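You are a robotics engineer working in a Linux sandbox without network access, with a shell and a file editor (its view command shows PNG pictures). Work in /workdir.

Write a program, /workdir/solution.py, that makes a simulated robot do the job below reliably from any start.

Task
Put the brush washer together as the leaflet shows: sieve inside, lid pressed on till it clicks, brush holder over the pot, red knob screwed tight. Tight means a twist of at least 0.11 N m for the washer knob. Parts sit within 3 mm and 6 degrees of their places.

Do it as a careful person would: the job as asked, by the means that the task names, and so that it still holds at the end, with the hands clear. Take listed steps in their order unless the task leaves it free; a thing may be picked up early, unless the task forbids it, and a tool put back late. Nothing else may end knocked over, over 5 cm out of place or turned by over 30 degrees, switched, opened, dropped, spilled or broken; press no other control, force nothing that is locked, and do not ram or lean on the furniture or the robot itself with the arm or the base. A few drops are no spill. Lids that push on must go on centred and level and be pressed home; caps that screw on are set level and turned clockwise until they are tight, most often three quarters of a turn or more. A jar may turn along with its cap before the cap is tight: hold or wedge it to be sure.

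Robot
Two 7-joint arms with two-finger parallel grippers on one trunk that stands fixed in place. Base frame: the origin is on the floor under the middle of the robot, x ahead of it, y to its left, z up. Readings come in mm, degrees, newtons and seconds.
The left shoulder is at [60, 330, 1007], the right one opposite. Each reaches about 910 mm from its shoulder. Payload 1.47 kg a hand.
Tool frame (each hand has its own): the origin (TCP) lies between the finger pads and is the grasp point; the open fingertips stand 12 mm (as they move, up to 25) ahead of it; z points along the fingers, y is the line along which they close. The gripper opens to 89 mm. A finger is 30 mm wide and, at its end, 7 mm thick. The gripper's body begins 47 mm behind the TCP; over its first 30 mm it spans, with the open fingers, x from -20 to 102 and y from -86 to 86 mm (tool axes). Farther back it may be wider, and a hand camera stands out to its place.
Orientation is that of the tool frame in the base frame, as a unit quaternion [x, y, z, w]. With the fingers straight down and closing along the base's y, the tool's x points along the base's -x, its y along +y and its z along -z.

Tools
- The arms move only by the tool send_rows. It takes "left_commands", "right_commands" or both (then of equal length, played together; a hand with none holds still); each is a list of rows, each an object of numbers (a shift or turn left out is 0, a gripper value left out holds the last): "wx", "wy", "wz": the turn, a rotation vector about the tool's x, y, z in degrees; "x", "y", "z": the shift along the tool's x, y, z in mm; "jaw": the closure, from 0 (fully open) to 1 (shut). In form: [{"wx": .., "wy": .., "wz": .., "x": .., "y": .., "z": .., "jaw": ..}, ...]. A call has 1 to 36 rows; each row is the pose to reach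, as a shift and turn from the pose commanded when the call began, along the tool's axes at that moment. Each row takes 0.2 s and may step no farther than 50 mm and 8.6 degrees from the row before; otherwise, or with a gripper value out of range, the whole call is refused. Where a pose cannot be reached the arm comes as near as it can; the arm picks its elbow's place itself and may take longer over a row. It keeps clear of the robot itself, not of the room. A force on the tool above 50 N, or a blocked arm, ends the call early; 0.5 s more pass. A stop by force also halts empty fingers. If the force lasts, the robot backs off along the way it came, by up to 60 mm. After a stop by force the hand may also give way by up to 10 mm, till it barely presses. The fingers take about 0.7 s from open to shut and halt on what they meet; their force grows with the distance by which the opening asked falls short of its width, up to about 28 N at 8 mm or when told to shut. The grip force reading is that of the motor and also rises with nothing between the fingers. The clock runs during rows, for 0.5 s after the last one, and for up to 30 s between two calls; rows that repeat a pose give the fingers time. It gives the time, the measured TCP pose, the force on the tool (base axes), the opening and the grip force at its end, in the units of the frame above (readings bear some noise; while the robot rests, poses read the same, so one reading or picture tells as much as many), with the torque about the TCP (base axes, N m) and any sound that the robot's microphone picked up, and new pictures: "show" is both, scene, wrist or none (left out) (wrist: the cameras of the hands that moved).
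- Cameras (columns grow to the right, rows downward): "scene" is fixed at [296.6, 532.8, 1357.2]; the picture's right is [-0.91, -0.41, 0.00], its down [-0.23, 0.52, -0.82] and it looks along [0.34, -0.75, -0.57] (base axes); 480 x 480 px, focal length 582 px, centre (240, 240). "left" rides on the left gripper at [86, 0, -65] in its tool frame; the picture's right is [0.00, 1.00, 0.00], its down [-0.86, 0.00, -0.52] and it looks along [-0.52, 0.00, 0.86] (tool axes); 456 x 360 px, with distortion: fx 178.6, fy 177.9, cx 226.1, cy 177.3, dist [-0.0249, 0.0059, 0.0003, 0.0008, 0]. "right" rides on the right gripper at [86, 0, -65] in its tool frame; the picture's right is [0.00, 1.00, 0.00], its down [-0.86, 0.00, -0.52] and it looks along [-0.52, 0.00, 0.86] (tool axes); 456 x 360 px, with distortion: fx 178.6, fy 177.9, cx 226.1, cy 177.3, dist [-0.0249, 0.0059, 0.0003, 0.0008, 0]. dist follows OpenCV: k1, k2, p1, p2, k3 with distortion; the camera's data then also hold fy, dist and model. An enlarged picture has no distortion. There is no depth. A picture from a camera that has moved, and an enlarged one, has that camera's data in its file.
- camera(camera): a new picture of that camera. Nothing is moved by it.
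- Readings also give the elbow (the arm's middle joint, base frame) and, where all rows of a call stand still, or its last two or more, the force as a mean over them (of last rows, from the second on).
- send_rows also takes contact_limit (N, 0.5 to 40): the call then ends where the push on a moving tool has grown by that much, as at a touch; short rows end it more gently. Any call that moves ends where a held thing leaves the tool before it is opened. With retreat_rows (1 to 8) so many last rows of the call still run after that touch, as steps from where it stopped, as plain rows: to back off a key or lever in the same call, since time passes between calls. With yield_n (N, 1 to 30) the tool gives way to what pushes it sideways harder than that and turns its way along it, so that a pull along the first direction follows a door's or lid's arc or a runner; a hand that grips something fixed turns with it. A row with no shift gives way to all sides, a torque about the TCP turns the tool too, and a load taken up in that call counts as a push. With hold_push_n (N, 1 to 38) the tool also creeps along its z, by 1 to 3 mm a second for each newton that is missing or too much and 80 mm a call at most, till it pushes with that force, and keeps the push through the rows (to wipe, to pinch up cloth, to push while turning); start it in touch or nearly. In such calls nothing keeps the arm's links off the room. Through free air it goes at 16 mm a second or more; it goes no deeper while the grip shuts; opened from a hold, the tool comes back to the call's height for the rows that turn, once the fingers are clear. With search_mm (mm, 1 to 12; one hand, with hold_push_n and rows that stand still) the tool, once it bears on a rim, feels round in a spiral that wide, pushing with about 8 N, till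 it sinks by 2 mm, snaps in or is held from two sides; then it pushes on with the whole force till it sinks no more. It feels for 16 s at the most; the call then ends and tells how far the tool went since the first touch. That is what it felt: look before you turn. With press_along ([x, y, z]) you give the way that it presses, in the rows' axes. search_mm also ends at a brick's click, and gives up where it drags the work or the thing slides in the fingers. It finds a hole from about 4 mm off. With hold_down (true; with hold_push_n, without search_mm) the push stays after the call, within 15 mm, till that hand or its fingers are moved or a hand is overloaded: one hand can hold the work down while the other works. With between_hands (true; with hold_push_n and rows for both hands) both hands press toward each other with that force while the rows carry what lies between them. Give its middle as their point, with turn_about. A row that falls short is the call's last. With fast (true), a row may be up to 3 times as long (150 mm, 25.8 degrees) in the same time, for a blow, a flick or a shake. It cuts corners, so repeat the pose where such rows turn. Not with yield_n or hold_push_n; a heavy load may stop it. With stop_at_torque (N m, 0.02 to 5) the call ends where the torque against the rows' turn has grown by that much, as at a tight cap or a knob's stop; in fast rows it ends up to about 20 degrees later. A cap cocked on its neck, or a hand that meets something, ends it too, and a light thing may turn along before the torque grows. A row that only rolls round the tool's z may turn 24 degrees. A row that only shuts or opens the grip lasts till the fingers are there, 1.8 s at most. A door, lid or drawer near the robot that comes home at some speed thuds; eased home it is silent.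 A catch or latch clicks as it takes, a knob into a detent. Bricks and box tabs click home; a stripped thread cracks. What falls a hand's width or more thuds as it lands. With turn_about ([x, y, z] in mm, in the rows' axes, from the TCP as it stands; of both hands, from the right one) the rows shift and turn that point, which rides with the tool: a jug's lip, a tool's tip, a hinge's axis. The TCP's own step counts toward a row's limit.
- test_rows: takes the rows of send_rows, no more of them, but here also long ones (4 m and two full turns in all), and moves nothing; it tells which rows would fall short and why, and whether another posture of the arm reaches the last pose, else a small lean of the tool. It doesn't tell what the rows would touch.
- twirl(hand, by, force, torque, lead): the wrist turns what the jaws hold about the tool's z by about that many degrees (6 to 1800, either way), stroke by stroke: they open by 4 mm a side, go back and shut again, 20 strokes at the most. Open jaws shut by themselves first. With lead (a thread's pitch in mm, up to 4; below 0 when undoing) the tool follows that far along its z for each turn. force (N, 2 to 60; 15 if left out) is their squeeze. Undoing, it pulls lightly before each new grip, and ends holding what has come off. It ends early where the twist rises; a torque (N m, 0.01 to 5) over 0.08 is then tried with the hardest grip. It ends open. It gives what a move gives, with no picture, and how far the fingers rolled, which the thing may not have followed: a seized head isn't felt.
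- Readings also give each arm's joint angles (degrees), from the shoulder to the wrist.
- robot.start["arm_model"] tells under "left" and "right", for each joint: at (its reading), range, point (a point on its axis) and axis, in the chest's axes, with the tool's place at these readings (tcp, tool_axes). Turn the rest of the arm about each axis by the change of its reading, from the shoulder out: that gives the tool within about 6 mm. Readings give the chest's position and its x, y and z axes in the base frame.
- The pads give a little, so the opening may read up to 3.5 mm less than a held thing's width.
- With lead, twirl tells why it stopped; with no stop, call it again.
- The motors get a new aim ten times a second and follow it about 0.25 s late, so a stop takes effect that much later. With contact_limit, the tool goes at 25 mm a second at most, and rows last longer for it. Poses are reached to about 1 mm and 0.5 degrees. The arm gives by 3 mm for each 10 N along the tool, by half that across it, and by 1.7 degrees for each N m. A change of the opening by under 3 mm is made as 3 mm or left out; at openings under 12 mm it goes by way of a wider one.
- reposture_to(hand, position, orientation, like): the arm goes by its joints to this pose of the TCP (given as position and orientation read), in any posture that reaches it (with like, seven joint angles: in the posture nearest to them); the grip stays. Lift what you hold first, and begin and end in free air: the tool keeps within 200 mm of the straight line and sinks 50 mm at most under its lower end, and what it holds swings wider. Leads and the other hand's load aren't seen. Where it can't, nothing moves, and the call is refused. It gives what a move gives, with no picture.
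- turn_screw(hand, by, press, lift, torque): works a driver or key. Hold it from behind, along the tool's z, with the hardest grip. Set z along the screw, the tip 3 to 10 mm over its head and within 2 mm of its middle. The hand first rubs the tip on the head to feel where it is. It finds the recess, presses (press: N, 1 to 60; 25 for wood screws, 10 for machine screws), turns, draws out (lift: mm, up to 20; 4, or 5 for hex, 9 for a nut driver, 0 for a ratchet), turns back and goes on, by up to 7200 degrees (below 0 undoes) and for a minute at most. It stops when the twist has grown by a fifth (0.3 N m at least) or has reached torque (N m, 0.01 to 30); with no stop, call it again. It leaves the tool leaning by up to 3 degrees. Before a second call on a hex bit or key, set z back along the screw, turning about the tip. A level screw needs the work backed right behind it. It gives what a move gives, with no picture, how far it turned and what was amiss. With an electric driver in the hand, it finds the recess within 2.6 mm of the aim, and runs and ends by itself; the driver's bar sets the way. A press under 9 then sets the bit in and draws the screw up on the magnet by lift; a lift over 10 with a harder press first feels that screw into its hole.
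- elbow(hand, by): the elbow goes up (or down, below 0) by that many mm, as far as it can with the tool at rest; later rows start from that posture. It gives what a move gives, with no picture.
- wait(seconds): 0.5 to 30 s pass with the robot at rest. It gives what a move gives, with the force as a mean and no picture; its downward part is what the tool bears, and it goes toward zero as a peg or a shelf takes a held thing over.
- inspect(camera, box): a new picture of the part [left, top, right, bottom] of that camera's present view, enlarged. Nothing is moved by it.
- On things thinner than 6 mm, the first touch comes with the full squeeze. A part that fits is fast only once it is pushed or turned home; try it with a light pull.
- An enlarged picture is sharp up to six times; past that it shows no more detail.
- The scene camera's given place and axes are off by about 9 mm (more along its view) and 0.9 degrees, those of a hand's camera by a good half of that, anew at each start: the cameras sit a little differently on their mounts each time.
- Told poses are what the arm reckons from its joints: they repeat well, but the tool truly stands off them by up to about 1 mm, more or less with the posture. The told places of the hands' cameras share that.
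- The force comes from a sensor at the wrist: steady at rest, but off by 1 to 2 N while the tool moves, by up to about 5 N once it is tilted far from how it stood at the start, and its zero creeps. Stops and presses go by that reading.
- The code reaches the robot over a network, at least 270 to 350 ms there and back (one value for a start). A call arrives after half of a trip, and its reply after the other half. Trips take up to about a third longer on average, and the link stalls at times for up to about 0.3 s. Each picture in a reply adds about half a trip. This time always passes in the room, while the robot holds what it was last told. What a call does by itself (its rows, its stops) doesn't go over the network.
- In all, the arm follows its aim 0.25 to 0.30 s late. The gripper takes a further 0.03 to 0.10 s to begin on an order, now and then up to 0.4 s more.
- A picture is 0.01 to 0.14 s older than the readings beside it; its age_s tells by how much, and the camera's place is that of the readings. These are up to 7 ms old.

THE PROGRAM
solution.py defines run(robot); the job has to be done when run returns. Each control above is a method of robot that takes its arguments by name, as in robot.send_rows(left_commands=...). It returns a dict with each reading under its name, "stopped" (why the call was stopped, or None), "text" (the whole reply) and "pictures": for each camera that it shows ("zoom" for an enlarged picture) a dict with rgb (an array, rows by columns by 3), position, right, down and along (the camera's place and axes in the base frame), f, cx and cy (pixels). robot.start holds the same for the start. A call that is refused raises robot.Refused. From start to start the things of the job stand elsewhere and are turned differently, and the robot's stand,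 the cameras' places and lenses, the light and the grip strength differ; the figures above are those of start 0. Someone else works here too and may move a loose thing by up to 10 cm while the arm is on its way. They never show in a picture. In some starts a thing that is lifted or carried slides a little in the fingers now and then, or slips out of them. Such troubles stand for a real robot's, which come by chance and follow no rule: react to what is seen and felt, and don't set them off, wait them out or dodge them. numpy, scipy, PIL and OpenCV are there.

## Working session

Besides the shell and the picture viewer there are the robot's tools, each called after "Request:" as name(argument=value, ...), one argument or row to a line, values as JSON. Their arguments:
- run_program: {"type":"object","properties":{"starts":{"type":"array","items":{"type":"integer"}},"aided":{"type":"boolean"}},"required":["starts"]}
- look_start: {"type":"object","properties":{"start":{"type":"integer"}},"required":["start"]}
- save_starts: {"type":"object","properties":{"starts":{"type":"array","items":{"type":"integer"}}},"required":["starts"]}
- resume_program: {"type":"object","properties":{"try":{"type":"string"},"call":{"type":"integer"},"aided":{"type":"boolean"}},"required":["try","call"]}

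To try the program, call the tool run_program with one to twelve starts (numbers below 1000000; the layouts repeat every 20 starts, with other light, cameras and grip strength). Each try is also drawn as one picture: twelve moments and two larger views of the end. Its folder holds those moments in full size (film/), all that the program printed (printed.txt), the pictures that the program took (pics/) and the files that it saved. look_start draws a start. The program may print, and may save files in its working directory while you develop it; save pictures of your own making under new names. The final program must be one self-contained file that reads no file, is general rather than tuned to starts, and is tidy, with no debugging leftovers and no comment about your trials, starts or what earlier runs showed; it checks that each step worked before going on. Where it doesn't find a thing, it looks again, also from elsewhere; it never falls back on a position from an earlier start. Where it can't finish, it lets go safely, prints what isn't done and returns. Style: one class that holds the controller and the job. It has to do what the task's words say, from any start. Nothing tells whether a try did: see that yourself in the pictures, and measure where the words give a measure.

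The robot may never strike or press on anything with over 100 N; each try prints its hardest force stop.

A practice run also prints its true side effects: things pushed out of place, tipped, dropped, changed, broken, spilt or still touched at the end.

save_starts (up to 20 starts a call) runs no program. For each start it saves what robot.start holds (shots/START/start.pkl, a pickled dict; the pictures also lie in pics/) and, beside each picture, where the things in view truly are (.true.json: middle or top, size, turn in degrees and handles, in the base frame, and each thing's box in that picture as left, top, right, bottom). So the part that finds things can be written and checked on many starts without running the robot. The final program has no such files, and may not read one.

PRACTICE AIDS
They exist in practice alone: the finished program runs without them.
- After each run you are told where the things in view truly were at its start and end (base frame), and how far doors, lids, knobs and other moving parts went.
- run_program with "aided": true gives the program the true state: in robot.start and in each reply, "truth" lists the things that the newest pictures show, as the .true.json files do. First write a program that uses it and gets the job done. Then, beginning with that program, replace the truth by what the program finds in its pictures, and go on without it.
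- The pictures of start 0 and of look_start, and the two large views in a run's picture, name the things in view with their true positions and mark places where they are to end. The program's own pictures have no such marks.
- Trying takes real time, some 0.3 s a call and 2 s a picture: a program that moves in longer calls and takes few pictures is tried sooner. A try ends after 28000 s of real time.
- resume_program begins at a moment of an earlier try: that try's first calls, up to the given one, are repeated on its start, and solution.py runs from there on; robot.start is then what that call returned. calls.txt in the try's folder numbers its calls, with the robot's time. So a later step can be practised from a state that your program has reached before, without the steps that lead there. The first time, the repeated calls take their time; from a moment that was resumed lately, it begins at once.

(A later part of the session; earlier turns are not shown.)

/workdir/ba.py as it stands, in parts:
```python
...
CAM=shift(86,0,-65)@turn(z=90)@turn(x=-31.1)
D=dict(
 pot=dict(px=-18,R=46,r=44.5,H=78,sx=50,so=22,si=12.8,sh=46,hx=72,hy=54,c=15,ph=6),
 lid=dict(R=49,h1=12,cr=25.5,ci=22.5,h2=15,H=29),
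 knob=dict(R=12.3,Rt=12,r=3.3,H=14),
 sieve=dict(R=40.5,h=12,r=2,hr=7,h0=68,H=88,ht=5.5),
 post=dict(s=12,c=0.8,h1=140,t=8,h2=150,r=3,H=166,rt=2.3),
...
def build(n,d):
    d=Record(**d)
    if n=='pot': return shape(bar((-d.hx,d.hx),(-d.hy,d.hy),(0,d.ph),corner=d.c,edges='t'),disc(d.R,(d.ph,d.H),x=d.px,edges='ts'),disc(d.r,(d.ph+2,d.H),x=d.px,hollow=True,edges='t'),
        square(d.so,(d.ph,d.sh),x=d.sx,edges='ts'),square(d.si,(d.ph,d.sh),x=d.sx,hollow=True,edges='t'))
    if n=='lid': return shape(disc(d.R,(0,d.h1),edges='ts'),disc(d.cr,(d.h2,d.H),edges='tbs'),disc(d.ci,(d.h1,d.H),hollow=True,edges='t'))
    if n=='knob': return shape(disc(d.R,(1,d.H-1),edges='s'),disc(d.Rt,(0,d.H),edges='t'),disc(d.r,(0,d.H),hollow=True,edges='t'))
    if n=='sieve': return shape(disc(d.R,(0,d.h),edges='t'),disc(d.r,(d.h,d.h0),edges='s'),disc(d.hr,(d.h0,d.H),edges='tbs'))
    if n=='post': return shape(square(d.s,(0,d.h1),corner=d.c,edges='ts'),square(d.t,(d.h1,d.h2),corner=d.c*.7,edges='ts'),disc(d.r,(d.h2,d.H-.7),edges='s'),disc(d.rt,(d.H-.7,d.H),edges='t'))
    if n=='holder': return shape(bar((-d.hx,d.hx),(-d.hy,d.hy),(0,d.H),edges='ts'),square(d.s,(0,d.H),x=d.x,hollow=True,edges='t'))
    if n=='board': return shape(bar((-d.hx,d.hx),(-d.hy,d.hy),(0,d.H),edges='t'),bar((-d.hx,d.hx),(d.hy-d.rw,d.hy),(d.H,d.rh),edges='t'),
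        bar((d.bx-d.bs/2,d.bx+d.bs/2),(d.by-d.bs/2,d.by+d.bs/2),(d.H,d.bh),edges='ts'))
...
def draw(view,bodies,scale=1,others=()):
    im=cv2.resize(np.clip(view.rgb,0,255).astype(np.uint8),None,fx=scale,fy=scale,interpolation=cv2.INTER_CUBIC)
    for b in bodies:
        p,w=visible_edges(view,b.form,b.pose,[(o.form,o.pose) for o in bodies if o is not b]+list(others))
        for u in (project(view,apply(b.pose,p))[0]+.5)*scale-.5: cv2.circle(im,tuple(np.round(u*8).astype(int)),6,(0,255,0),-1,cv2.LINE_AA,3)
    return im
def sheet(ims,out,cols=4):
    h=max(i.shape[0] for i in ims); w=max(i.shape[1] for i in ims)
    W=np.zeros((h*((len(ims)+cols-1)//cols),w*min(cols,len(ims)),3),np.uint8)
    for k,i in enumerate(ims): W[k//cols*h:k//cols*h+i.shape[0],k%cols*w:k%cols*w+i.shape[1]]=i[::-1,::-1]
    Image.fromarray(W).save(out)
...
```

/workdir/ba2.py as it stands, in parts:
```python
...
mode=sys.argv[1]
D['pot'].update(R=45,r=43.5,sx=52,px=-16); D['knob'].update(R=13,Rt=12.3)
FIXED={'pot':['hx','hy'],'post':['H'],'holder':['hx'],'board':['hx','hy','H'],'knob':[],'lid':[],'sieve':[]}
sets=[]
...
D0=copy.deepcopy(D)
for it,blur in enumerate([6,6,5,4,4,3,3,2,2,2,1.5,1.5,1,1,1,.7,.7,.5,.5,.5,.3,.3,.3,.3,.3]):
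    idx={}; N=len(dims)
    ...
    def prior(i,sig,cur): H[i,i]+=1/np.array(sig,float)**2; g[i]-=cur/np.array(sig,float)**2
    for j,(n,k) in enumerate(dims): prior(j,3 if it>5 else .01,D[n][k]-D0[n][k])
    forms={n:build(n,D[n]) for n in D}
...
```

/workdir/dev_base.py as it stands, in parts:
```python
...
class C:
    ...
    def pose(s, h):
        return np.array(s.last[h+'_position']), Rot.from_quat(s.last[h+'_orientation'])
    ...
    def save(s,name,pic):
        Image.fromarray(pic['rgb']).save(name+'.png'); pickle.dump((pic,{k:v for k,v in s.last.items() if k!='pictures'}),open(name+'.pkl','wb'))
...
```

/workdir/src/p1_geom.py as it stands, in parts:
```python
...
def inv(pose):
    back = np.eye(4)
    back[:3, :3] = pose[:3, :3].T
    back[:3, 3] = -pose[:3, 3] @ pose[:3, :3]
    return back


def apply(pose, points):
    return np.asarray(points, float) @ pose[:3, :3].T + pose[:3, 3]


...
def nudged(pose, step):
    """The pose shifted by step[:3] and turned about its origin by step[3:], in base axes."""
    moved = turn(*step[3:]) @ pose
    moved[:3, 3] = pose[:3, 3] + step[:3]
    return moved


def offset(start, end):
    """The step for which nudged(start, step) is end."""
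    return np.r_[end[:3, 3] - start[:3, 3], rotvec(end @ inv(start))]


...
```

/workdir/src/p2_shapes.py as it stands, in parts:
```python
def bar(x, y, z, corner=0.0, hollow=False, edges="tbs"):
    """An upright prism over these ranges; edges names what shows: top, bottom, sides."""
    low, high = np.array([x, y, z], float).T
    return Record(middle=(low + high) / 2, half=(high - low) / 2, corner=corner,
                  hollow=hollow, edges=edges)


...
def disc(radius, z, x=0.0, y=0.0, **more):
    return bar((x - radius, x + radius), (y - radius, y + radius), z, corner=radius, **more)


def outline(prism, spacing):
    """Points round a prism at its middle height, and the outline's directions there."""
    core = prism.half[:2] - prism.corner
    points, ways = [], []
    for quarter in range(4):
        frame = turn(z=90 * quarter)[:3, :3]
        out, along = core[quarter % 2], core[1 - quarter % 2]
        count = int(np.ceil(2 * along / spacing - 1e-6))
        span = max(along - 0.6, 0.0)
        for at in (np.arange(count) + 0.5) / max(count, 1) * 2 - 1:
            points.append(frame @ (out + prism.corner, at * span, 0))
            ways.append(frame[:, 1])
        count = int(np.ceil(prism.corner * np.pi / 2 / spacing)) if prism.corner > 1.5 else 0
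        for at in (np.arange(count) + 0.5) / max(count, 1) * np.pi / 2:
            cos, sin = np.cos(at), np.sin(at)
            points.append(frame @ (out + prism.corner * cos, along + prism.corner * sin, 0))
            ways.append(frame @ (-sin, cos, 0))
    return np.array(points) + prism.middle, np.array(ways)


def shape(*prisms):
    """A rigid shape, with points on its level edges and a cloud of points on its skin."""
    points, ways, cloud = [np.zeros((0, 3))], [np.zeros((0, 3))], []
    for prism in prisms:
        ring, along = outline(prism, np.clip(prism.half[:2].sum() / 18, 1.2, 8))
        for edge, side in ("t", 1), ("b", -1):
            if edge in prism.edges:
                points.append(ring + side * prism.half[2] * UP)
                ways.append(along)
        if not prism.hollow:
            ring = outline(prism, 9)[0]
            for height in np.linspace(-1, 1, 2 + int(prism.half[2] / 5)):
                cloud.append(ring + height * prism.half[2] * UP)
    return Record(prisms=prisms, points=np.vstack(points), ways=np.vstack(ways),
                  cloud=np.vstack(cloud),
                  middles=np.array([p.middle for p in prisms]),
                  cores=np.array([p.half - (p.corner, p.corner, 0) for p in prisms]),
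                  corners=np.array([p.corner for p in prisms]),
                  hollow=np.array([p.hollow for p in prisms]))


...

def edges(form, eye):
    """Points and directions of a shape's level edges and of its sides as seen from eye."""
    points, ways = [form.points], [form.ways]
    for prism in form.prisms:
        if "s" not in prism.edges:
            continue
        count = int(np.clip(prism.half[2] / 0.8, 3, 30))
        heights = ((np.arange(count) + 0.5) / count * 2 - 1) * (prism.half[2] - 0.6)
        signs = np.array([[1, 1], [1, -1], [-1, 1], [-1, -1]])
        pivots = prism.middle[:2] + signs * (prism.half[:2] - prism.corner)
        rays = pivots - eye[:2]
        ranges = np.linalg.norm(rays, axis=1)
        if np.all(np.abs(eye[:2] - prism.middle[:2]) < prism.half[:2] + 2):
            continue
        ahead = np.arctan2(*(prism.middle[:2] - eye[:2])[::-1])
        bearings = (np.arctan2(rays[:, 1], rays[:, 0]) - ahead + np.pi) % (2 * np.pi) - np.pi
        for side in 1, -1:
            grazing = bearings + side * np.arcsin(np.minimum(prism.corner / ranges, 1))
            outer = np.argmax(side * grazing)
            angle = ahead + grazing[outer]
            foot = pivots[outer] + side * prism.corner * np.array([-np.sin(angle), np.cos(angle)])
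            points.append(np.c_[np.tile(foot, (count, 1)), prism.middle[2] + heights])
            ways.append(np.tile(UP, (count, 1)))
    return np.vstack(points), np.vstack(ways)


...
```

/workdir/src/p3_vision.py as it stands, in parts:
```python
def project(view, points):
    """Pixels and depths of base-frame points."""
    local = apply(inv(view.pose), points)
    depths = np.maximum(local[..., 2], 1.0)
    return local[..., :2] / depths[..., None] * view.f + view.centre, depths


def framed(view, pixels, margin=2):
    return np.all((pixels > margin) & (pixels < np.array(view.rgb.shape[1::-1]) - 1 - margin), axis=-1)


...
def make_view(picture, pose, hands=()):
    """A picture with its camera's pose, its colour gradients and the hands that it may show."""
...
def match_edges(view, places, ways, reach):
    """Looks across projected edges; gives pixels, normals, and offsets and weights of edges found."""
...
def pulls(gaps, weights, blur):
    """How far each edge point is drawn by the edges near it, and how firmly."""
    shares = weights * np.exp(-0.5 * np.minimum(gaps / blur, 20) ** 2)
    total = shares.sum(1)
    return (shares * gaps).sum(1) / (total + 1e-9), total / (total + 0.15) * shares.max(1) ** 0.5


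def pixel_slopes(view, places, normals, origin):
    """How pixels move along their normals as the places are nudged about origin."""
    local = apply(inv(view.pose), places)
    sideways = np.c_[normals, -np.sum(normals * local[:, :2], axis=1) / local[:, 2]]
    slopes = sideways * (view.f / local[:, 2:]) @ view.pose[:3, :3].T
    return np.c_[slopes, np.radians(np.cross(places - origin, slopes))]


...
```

View /workdir/v/a.png

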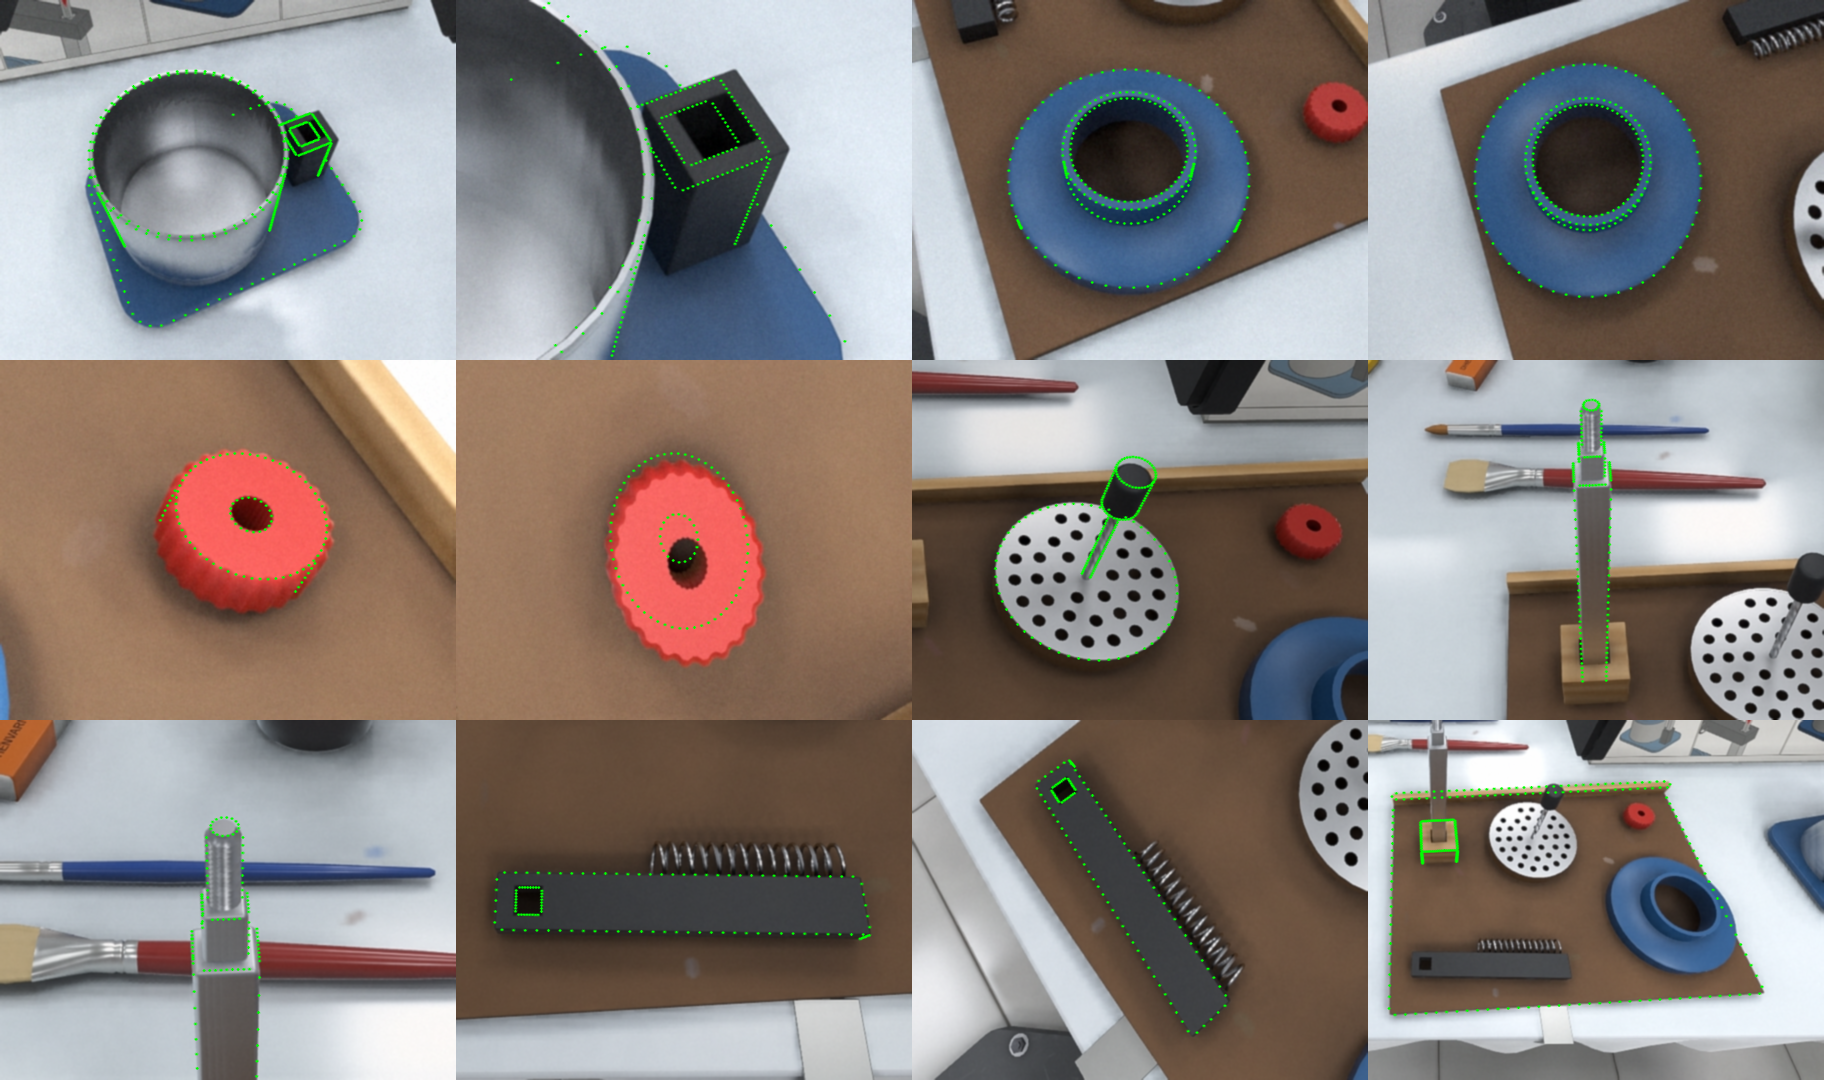

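```bash
cd /workdir; sed -i 's/if prism.corner > 1.5 else 0/if prism.corner > 1.5 or not points else 0/' src/p2_shapes.py
python3 - <<'EOF'
s=open('/workdir/src/p2_shapes.py').read()
s=s.replace("""        count = int(np.ceil(prism.corner * np.pi / 2 / spacing)) if prism.corner > 1.5 or not points else 0
""","""        count = int(np.ceil(prism.corner * np.pi / 2 / spacing)) if prism.corner > core.min() / 4 else 0
""")
open('/workdir/src/p2_shapes.py','w').write(s)
s=open('/workdir/ba2.py').read()
s=s.replace("prior(j,3 if it>5 else .01,D[n][k]-D0[n][k])","prior(j,3 if it>11 or (it>3 and k in('px','sx','sh','H','bx','by','x','bh','h','h1','ph','rh')) else .001,D[n][k]-D0[n][k])").replace("1,1,1,.7,.7,.5,.5,.5,.3,.3,.3,.3,.3]","1,1,1,.7,.7,.7,.7,.5,.5,.5,.5,.5,.3,.3,.3,.3,.3,.3,.3]")
open('/workdir/ba2.py','w').write(s)
EOF
python3 ba2.py tool; python3 ba2.py cam
```

```text
{'pot': (14271, 0.45), 'lid': (3332, 0.23), 'knob': (1068, 0.75), 'sieve': (3185, 0.33), 'post': (5257, 0.53), 'holder': (2635, 0.33), 'board': (5184, 0.23)}
pot {'px': -15.99, 'R': 44.82, 'r': 43.1, 'H': 78.58, 'sx': 54.14, 'so': 21.63, 'si': 12.8, 'sh': 48.44, 'hx': 72.0, 'hy': 54.0, 'c': 20.76, 'ph': 7.91}
lid {'R': 49.0, 'h1': 12.18, 'cr': 26.02, 'ci': 22.82, 'h2': 12.77, 'H': 29.68}
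knob {'R': 13.21, 'Rt': 12.22, 'r': 3.3, 'H': 14.41}
sieve {'R': 40.39, 'h': 15.75, 'r': 1.98, 'hr': 6.76, 'h0': 70.49, 'H': 87.12, 'ht': 5.5}
post {'s': 11.53, 'c': 0.31, 'h1': 139.52, 't': 7.6, 'h2': 150.62, 'r': 2.97, 'H': 166.0, 'rt': 2.0}
holder {'hx': 61.5, 'hy': 8.79, 'H': 11.78, 'x': 50.56, 's': 9.35}
board {'hx': 145.0, 'hy': 100.0, 'H': 6.0, 'rw': 6.82, 'rh': 17.84, 'bx': -100.07, 'by': 40.14, 'bs': 31.84, 'bh': 31.0, 'bi': 14.0}
runs/006_start14/data.pkl {'left': array([ 1.77, -3.29,  8.19,  0.25, -0.12,  0.25]), 'right': array([  1.03,  -5.43, -13.09,  -0.19,  -0.07,   0.04])} off rms [0.14 0.18 0.21 0.04 0.04 0.11]
    {'pot': array([-0.27,  0.39, -0.  ]), 'lid': array([-0.43, -0.18,  0.01]), 'knob': array([ 0.08,  0.77, -0.01]), 'sieve': array([ 0.11, -0.31, -0.01]), 'post': array([-0.01, -0.07,  0.11,  0.07, -0.01,  0.09]), 'holder': array([-0.12,  0.19, -0.01]), 'board': array([-0.01,  0.33, -0.1 ])}
runs/006_start16/data.pkl {'left': array([-0.81,  0.24, -6.66, -0.17, -0.29,  0.49]), 'right': array([-0.12, -5.17,  1.57,  0.04, -0.05, -0.12])} off rms [0.18 0.21 0.18 0.04 0.04 0.09]
    {'pot': array([-0.1 ,  0.04, -0.02]), 'lid': array([0.28, 0.32, 0.03]), 'knob': array([0.54, 0.47, 0.  ]), 'sieve': array([ 0.05, -0.18,  0.05]), 'post': array([ 0.03, -0.15,  0.08, -0.04,  0.01,  0.09]), 'holder': array([ 0.36, -0.57, -0.03]), 'board': array([-0.01, -0.11, -0.1 ])}
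runs/006_start3/data.pkl {'left': array([-0.02,  0.83, -3.01,  0.22,  0.07,  0.68]), 'right': array([ 1.4 , -0.57, 10.28, -0.2 , -0.01, -0.61])} off rms [0.16 0.33 0.22 0.06 0.04 0.08]
    {'pot': array([-0.39,  0.05,  0.04]), 'lid': array([-0.45,  0.55, -0.04]), 'knob': array([-0.13,  0.92,  0.  ]), 'sieve': array([ 0.4 ,  0.2 , -0.01]), 'post': array([ 0.31,  0.46,  0.05,  0.02, -0.01, -0.68]), 'holder': array([-0.39, -0.34,  0.06]), 'board': array([-0.01, -0.41, -0.1 ])}
runs/006_start7/data.pkl {'left': array([-5.35, -1.99,  8.3 , -0.43,  0.11, -0.89]), 'right': array([ 0.08,  2.08, -8.64, -0.03, -0.59,  0.16])} off rms [0.25 0.21 0.23 0.06 0.03 0.08]
    {'pot': array([-0.41,  0.08, -0.01]), 'lid': array([ 0.19, -0.37,  0.01]), 'knob': array([-0.62,  0.28,  0.  ]), 'sieve': array([ 0.25,  0.16, -0.02]), 'post': array([ 0.45,  0.22,  0.13, -0.  , -0.06, -0.75]), 'holder': array([ 0.28,  0.25, -0.02]), 'board': array([ 0.97,  0.35, -0.1 ])}
{'pot': (14461, 0.43), 'lid': (3343, 0.23), 'knob': (1082, 0.74), 'sieve': (3182, 0.33), 'post': (5264, 0.52), 'holder': (2633, 0.33), 'board': (5185, 0.22)}
pot {'px': -15.99, 'R': 44.83, 'r': 43.11, 'H': 77.85, 'sx': 54.16, 'so': 21.63, 'si': 12.8, 'sh': 47.7, 'hx': 72.0, 'hy': 54.0, 'c': 20.75, 'ph': 7.21}
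lid {'R': 49.01, 'h1': 11.47, 'cr': 26.03, 'ci': 22.83, 'h2': 12.01, 'H': 28.92}
knob {'R': 13.22, 'Rt': 12.22, 'r': 3.3, 'H': 13.85}
sieve {'R': 40.39, 'h': 15.79, 'r': 1.98, 'hr': 6.76, 'h0': 70.51, 'H': 87.16, 'ht': 5.5}
post {'s': 11.55, 'c': 0.35, 'h1': 139.52, 't': 7.62, 'h2': 150.6, 'r': 2.97, 'H': 166.0, 'rt': 2.0}
holder {'hx': 61.5, 'hy': 8.79, 'H': 11.79, 'x': 50.56, 's': 9.35}
board {'hx': 145.0, 'hy': 100.0, 'H': 6.0, 'rw': 6.84, 'rh': 17.89, 'bx': -100.03, 'by': 40.15, 'bs': 31.84, 'bh': 31.0, 'bi': 14.0}
runs/006_start14/data.pkl {'left': array([ 1.47, -2.49,  7.91,  0.3 , -0.11,  0.27]), 'right': array([  1.31,  -5.28, -13.65,  -0.22,  -0.15,   0.23])} off rms [0.12 0.21 0.17 0.02 0.02 0.04]
    {'pot': array([ 0.76,  1.38, -0.01]), 'lid': array([ 0.69,  1.04, -0.01]), 'knob': array([1.26, 1.43, 0.02]), 'sieve': array([ 0.43, -1.29, -0.02]), 'post': array([ 0.43, -1.08,  0.11,  0.08, -0.01,  0.08]), 'holder': array([ 0.24, -0.68,  0.  ]), 'board': array([ 0.3, -0.6, -0.1])}
runs/006_start16/data.pkl {'left': array([-0.8 ,  1.13, -7.17, -0.11, -0.32,  0.54]), 'right': array([ 0.36, -5.17,  1.43, -0.03, -0.23,  0.11])} off rms [0.22 0.19 0.14 0.03 0.03 0.03]
    {'pot': array([0.18, 1.89, 0.01]), 'lid': array([0.35, 1.87, 0.02]), 'knob': array([ 0.28,  1.25, -0.02]), 'sieve': array([ 0.39, -0.8 ,  0.04]), 'post': array([ 0.62, -0.67,  0.07,  0.04,  0.03, -0.05]), 'holder': array([ 0.78, -0.84, -0.  ]), 'board': array([ 0.27, -0.55, -0.11])}
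runs/006_start3/data.pkl {'left': array([-0.76,  1.29, -3.3 ,  0.22,  0.22,  0.54]), 'right': array([ 1.22, -0.46, 10.22, -0.15,  0.06, -0.63])} off rms [0.11 0.16 0.12 0.02 0.03 0.03]
    {'pot': array([-0.03, -1.02,  0.02]), 'lid': array([-0.09, -0.82, -0.02]), 'knob': array([ 0.23, -0.54,  0.01]), 'sieve': array([-0.23,  0.33,  0.01]), 'post': array([-0.52,  0.6 ,  0.06,  0.03, -0.04, -0.35]), 'holder': array([-1.14, -0.5 ,  0.02]), 'board': array([-0.6 , -0.36, -0.1 ])}
runs/006_start7/data.pkl {'left': array([-5.64, -1.28,  7.9 , -0.38,  0.2 , -1.  ]), 'right': array([ 0.06,  2.6 , -8.67,  0.06, -0.59,  0.17])} off rms [0.11 0.19 0.14 0.04 0.02 0.03]
    {'pot': array([ 0.02, -1.14, -0.01]), 'lid': array([ 0.55, -1.43,  0.  ]), 'knob': array([-0.04, -0.87, -0.  ]), 'sieve': array([-0.28,  0.56, -0.03]), 'post': array([-0.25,  0.59,  0.13, -0.03, -0.06, -0.53]), 'holder': array([-0.36,  0.38, -0.02]), 'board': array([ 0.46,  0.64, -0.09])}
```

View /workdir/v/a.png

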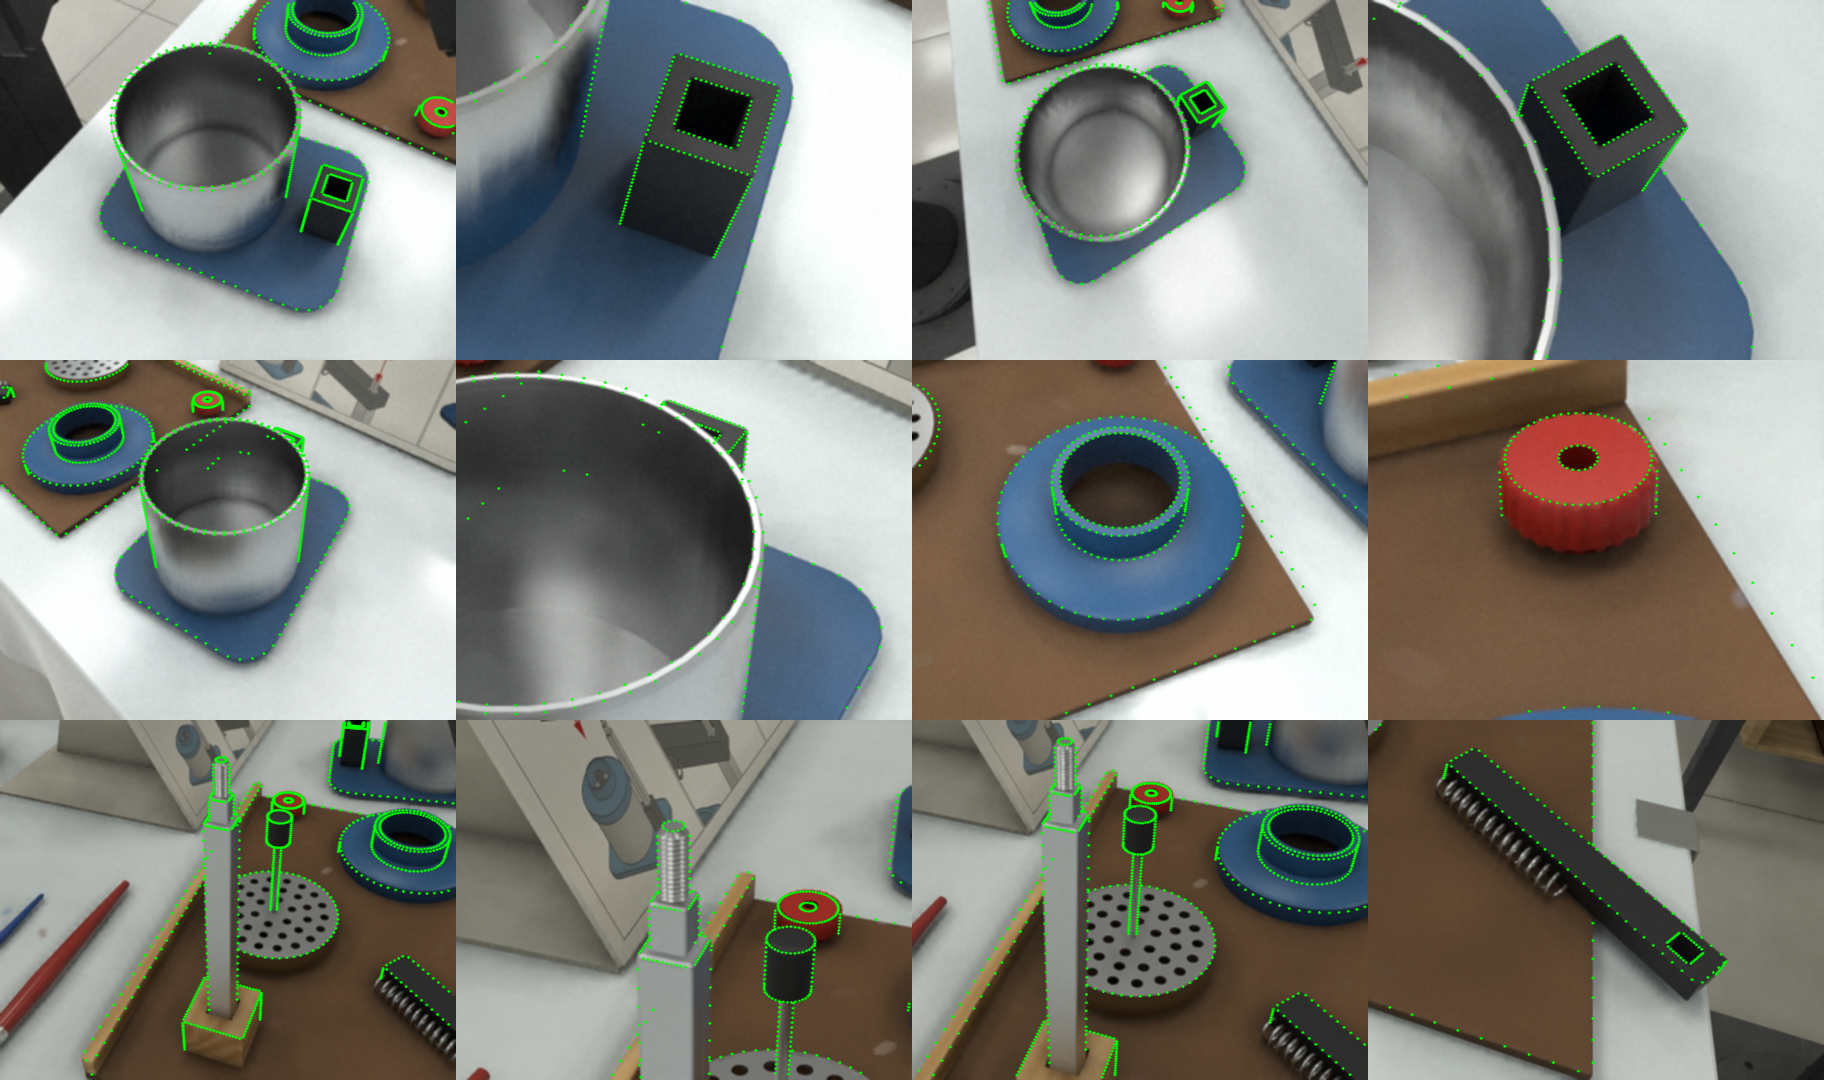

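```bash
cd /workdir; python3 - <<'EOF'
s=open('/workdir/src/p2_shapes.py').read()
a=s.index("    return Record(prisms=prisms"); b=s.index("def edges(")
s=s[:a]+'''    solids = [prism for prism in prisms if not prism.hollow]
    return Record(prisms=prisms, points=np.vstack(points), ways=np.vstack(ways), cloud=np.vstack(cloud),
                  middles=np.array([p.middle for p in solids]),
                  cores=np.array([p.half - (p.corner, p.corner, 0) for p in solids]),
                  corners=np.array([p.corner for p in solids]))


def distance(form, points):
    """The signed distance of points from a shape, in the shape's frame; holes count as filled."""
    beyond = np.abs(points[..., None, :] - form.middles) - form.cores
    x, y, z = beyond[..., 0], beyond[..., 1], beyond[..., 2]
    flat = np.hypot(np.maximum(x, 0), np.maximum(y, 0)) + np.minimum(np.maximum(x, y), 0) - form.corners
    each = np.hypot(np.maximum(flat, 0), np.maximum(z, 0)) + np.minimum(np.maximum(flat, z), 0)
    return each.min(-1)


'''+s[b:]
open('/workdir/src/p2_shapes.py','w').write(s)
s=open('/workdir/ba.py').read()
s=s.replace("corner=d.c,edges='t'),disc(d.R,(d.ph","corner=d.c,edges='tb'),disc(d.R,(d.ph").replace("disc(d.R,(0,d.h1),edges='ts')","disc(d.R,(0,d.h1),edges='ts')")
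open('/workdir/ba.py','w').write(s)
s=open('/workdir/ba2.py').read()
s=s.replace("D['pot'].update(R=45,r=43.5,sx=52,px=-16); D['knob'].update(R=13,Rt=12.3)","D['pot'].update(R=44.8,r=43.1,sx=54,px=-16,sh=48,c=18,ph=8); D['knob'].update(R=13.2,Rt=12.2); D['lid'].update(h2=12,cr=26,ci=22.8); D['sieve'].update(h=15.8,h0=70.5,H=87.2,hr=6.8); D['holder'].update(s=9.3); D['post'].update(h2=150.6)")
open('/workdir/ba2.py','w').write(s)
EOF
python3 ba2.py tool | head -8
cat > ba3.py <<'EOF'
from ba import *
_,sets=pickle.load(open('ba_tool.pkl','rb'))
F=dict(px=13.5,pt=1.5,pz=-.7,hx=15,t=7,tx=12,tt=12,tz=-12,g=0,xo=0)
tips={89:12.,60:21.,30:24.5,12:25.}
def fing(F,gap,tip):
    d=Record(**F); g=gap/2+d.g; P=[]
    for s in(1,-1):
        P+=[bar((d.xo-d.px,d.xo+d.px),sorted((s*g,s*(g+d.pt))),(tip-32,tip+d.pz),edges='ts'),
            bar((d.xo-d.hx,d.xo+d.hx),sorted((s*(g+d.pt),s*(g+d.t))),(tip-25,tip),edges='ts')]
    return shape(*P)
V=[]
for name,mount,_ in sets:
    data,T=pickle.load(open(name,'rb'))
    for d in data:
        if d['tag']=='fingers':
            v=make_view(d['pic'],CAM@mount[d['hand']]); v.gap=d['gap']; v.k=min(tips,key=lambda k:abs(k-v.gap)); v.name=(name[9:16],d['hand']); V.append(v)
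if __name__=='__main__':
    print([v.gap for v in V])
    ims=[draw(v,[Record(form=fing(F,v.gap,tips[v.k]),pose=np.eye(4))],2)[:, :] for v in V[:4]]
    sheet(ims,'v/a.png',2)
EOF
python3 ba3.py; python3 - <<'EOF'
import pickle,numpy as np
from scipy.spatial.transform import Rotation as Rot
np.set_printoptions(precision=1,suppress=True,linewidth=150)
o=[]
for s in range(20):
    d=pickle.load(open(f'/workdir/shots/{s}/start.pkl','rb'))
    for h in ('left','right'):
        R=Rot.from_quat(d[h+'_orientation']); o.append(R.inv().apply(d['pictures'][h]['position']-np.array(d[h+'_position'])))
print([(i//2,i%2,x) for i,x in enumerate(o) if np.linalg.norm(x-[86,0,-65])>3])
EOF
```

```text
{'pot': (14761, 0.46), 'lid': (3313, 0.23), 'knob': (1054, 0.73), 'sieve': (3185, 0.33), 'post': (5258, 0.53), 'holder': (2635, 0.33), 'board': (5197, 0.23)}
pot {'px': -16.07, 'R': 44.88, 'r': 43.17, 'H': 75.79, 'sx': 54.17, 'so': 21.66, 'si': 12.81, 'sh': 45.6, 'hx': 72.0, 'hy': 54.0, 'c': 20.67, 'ph': 5.17}
lid {'R': 49.01, 'h1': 9.78, 'cr': 26.02, 'ci': 22.82, 'h2': 10.36, 'H': 27.27}
knob {'R': 13.24, 'Rt': 12.22, 'r': 3.3, 'H': 12.02}
sieve {'R': 40.39, 'h': 15.75, 'r': 1.98, 'hr': 6.76, 'h0': 70.49, 'H': 87.12, 'ht': 5.5}
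post {'s': 11.53, 'c': 0.3, 'h1': 139.52, 't': 7.6, 'h2': 150.62, 'r': 2.97, 'H': 166.0, 'rt': 2.0}
holder {'hx': 61.5, 'hy': 8.79, 'H': 11.78, 'x': 50.56, 's': 9.35}
board {'hx': 145.0, 'hy': 100.0, 'H': 6.0, 'rw': 6.82, 'rh': 17.83, 'bx': -100.07, 'by': 40.14, 'bs': 31.84, 'bh': 31.0, 'bi': 14.0}
[88.8, 60.0, 30.0, 12.0, 88.8, 60.0, 30.0, 12.0, 88.7, 59.9, 30.1, 12.1, 88.7, 59.9, 30.1, 12.1, 88.8, 60.0, 30.0, 12.0, 88.8, 60.0, 30.0, 12.0, 88.9, 60.1, 29.9, 12.1, 88.9, 60.1, 29.9, 12.1]
[(2, 0, array([ 78.9,   0.5, -53.7]))]
```

```bash
cd /workdir; sed -i "s/(0,d.ph),corner=d.c,edges='tb'/(d.pb,d.ph),corner=d.c,edges='tb'/; s/c=15,ph=6)/c=15,ph=6,pb=2.3)/" ba.py; sed -i "s/'pot':\['hx','hy'\]/'pot':['hx','hy','H']/; s/'knob':\[\],'lid':\[\]/'knob':[],'lid':['H']/" ba2.py; python3 ba2.py tool | head -4; python3 ba3.py >/dev/null; python3 -c "
from PIL import Image
Image.open('v/a.png').crop((0,0,1824,720)).save('v/a.png')"
```

```text
{'pot': (14787, 0.45), 'lid': (3337, 0.23), 'knob': (1072, 0.74), 'sieve': (3184, 0.33), 'post': (5258, 0.53), 'holder': (2636, 0.33), 'board': (5194, 0.23)}
pot {'px': -16.05, 'R': 44.86, 'r': 43.14, 'H': 78.0, 'sx': 54.15, 'so': 21.65, 'si': 12.81, 'sh': 47.86, 'hx': 72.0, 'hy': 54.0, 'c': 20.7, 'ph': 7.39, 'pb': 2.93}
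lid {'R': 49.06, 'h1': 11.49, 'cr': 26.04, 'ci': 22.85, 'h2': 12.06, 'H': 29.0}
knob {'R': 13.24, 'Rt': 12.23, 'r': 3.3, 'H': 13.74}
```

View /workdir/v/a.png

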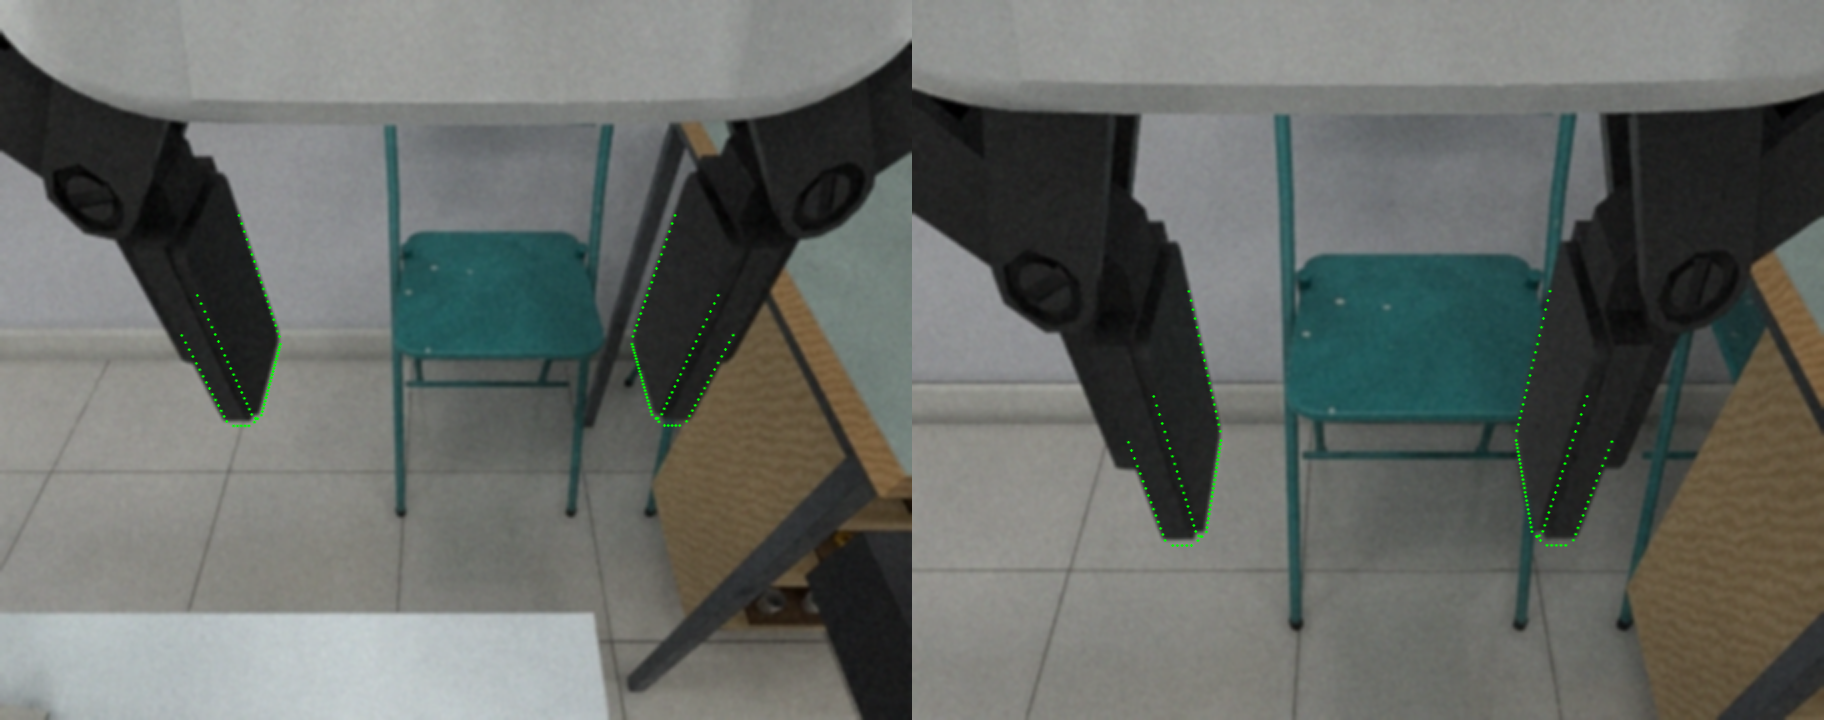

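```bash
cd /workdir; cat > ba3.py <<'EOF'
from ba import *
_,sets=pickle.load(open('ba_tool.pkl','rb'))
# name: start point (x, y beyond pad face, z from tip), direction axis, length ; free coords
SEG={'far':([-13.5,0,-34],2,29,[0,1]),'end':([-9,0,-.7],0,19,[1,2]),'tip':([14.3,2.2,-.7],1,3.6,[0,2]),'out':([15,7,-15],2,11,[0,1]),
     'step':([14,8,-18],1,2,[0,2]),'back':([14,11,-34],2,13,[0,1])}
P={k:np.array(v[0],float) for k,v in SEG.items()}; P['body']=np.array([36.,-25,-47.5])
P0={k:v.copy() for k,v in P.items()}
tips={89:12.,60:21.,30:24.5,12:25.}
def pts(gap,tip):
    out=[]
    for k,(_,ax,L,_) in SEG.items():
        t=np.linspace(0,L,max(4,int(L*1.0))); e=np.eye(3)[ax]
        for s in (1,-1):
            out.append((k,s,(P[k]+t[:,None]*e+[0,gap/2,tip])*[1,s,1],np.tile(e,(len(t),1))))
    t=np.linspace(0,50,30); out.append(('body',1,P['body']+t[:,None]*[0,1,0],np.tile([0,1.,0],(30,1))))
    return out
V=[];M={}
for name,mount,_ in sets:
    data,T=pickle.load(open(name,'rb'))
    for d in data:
        if d['tag']=='fingers':
            v=make_view(d['pic'],CAM@mount[d['hand']]); v.gap=d['gap']; v.k=min(tips,key=lambda k:abs(k-v.gap)); v.name=(name[9:16],d['hand']); V.append(v); M[v.name]=v.pose
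M0=dict(M); names=list(M)
def solve(free,blurs,ks,sig,usebody=True):
  for blur in blurs:
    ip={k:np.arange(3)+3*i for i,k in enumerate(P)}; n=3*len(P); it={k:n+i for i,k in enumerate(tips)}; n+=4; im={k:np.arange(6)+n+6*i for i,k in enumerate(names)}; n+=48
    H=np.zeros((n,n)); g=np.zeros(n); res={k:[] for k in P}
    for k in P: s=(4 if k=='body' else 1.5) if free else 1e-4; H[ip[k],ip[k]]+=1/s**2; g[ip[k]]-=(P[k]-P0[k])/s**2*free
    for k in tips: H[it[k],it[k]]+=1 if free and k!=89 else 1e8
    for k in names: s=np.repeat(sig,3); H[im[k],im[k]]+=1/s**2; g[im[k]]+=offset(M[k],M0[k] if free else CAM)/s**2
    for v in V:
        if v.k not in ks: continue
        v.pose=M[v.name]
        for k,s,pl,w in pts(v.gap,tips[v.k]):
            if k=='body' and not usebody: continue
            ok=framed(v,project(v,pl)[0])
            if ok.sum()<2: continue
            pl=pl[ok]; wd=max(blur*v.f/100,.8); pix,nor,off,wt=match_edges(v,pl,w[ok],int(2.5*wd+3)); gaps,tr=pulls(off,wt,wd); res[k]+=list(gaps[tr>.4]); tr=tr/wd**2
            Jc=-pixel_slopes(v,pl,nor,v.pose[:3,3]); J=np.c_[-Jc[:,:3]*[1,s,1],-Jc[:,2]*(k!='body'),Jc]; ii=np.r_[ip[k],it[v.k],im[v.name]]
            H[np.ix_(ii,ii)]+=J.T*tr@J; g[ii]+=J.T@(tr*gaps)
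    x=np.linalg.solve(H,g)
    for k in P: P[k]+=x[ip[k]]
    for k in tips: tips[k]+=x[it[k]]
    for k in names: M[k]=nudged(M[k],x[im[k]])
  print({k:(len(r),round(float(np.std(r)),2)) for k,r in res.items() if r})
solve(True,[1.5,1.5,1,1,1,.7,.7,.5,.5,.3,.3,.2,.2,.2,.2],tips,[.3,.08])
print(P,tips)
for k in names: print(k,offset(M0[k],M[k]))
ims=[]
for v in V[0:1]+V[13:14]:
    im=cv2.resize(v.rgb.astype(np.uint8),None,fx=2,fy=2)
    for k,s,pl,w in pts(v.gap,tips[v.k]):
        for u in (project(v,pl)[0]+.5)*2-.5: cv2.circle(im,tuple(np.round(u*8).astype(int)),6,(0,255,0),-1,cv2.LINE_AA,3)
    ims.append(im)
sheet(ims,'v/a.png',2)
M1=dict(M)
for ks,ub in (([89],True),([89],False),([89,30],False)):
    M.update(M1); solve(False,[.5,.3,.2,.2,.2],ks,[8,.4],ub)
    E=np.array([offset(M0[k],M[k]) for k in names]); print(ks,ub,'rms',np.sqrt((E**2).mean(0)),'mean',E.mean(0))
    E=np.array([apply(M[k]@inv(M0[k]),[0,0,120])-[0,0,120] for k in names]); print('  at 120 ahead',np.sqrt((E**2).mean(0)))
EOF
python3 ba3.py
```

```text
{'far': (1799, 0.17), 'end': (1166, 0.16), 'tip': (256, 0.14), 'out': (700, 0.18), 'step': (73, 0.47), 'back': (816, 0.22), 'body': (51, 0.28)}
{'far': array([-14.11,  -0.01, -34.  ]), 'end': array([-9.  ,  0.02, -1.72]), 'tip': array([15.73,  2.2 , -2.23]), 'out': array([ 16.28,   6.93, -15.  ]), 'step': array([  9.36,   8.  , -12.88]), 'back': array([  8.28,  13.91, -34.  ]), 'body': array([ 38.07, -25.  , -48.79])} {89: np.float64(12.000000102676854), 60: np.float64(20.933797747737692), 30: np.float64(24.8146701508805), 12: np.float64(25.061361659328057)}
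('start14', 'right') [ 0.09  0.09  0.18 -0.03 -0.01  0.08]
('start14', 'left') [-0.11 -0.43  0.27 -0.02  0.03 -0.06]
('start16', 'right') [-0.05  0.14 -0.31  0.08  0.    0.02]
('start16', 'left') [ 0.02 -0.18 -0.14 -0.02  0.01 -0.02]
('start3/', 'right') [ 0.31  0.02  0.1   0.03  0.04 -0.01]
('start3/', 'left') [ 0.23 -0.06 -0.05 -0.06 -0.01  0.04]
('start7/', 'right') [-0.2   0.17  0.1   0.06  0.05  0.05]
('start7/', 'left') [ 0.02  0.01 -0.24 -0.03 -0.03 -0.  ]
{'far': (447, 0.15), 'end': (289, 0.1), 'tip': (64, 0.14), 'out': (176, 0.13), 'back': (201, 0.13), 'body': (27, 0.39)}
[89] True rms [0.17 0.53 0.3  0.14 0.1  0.16] mean [-0.   -0.16 -0.04 -0.03  0.04 -0.03]
  at 120 ahead [0.28 0.2  0.22]
{'far': (447, 0.15), 'end': (289, 0.1), 'tip': (64, 0.15), 'out': (176, 0.12), 'back': (201, 0.14)}
[89] False rms [0.18 0.48 0.29 0.12 0.12 0.15] mean [-0.03 -0.11 -0.1  -0.01  0.06 -0.01]
  at 120 ahead [0.31 0.17 0.22]
{'far': (896, 0.17), 'end': (586, 0.14), 'tip': (128, 0.13), 'out': (349, 0.17), 'step': (26, 0.44), 'back': (407, 0.2)}
[89, 30] False rms [0.17 0.32 0.33 0.08 0.1  0.1 ] mean [-0.   -0.01  0.    0.    0.01  0.02]
  at 120 ahead [0.31 0.14 0.23]
```

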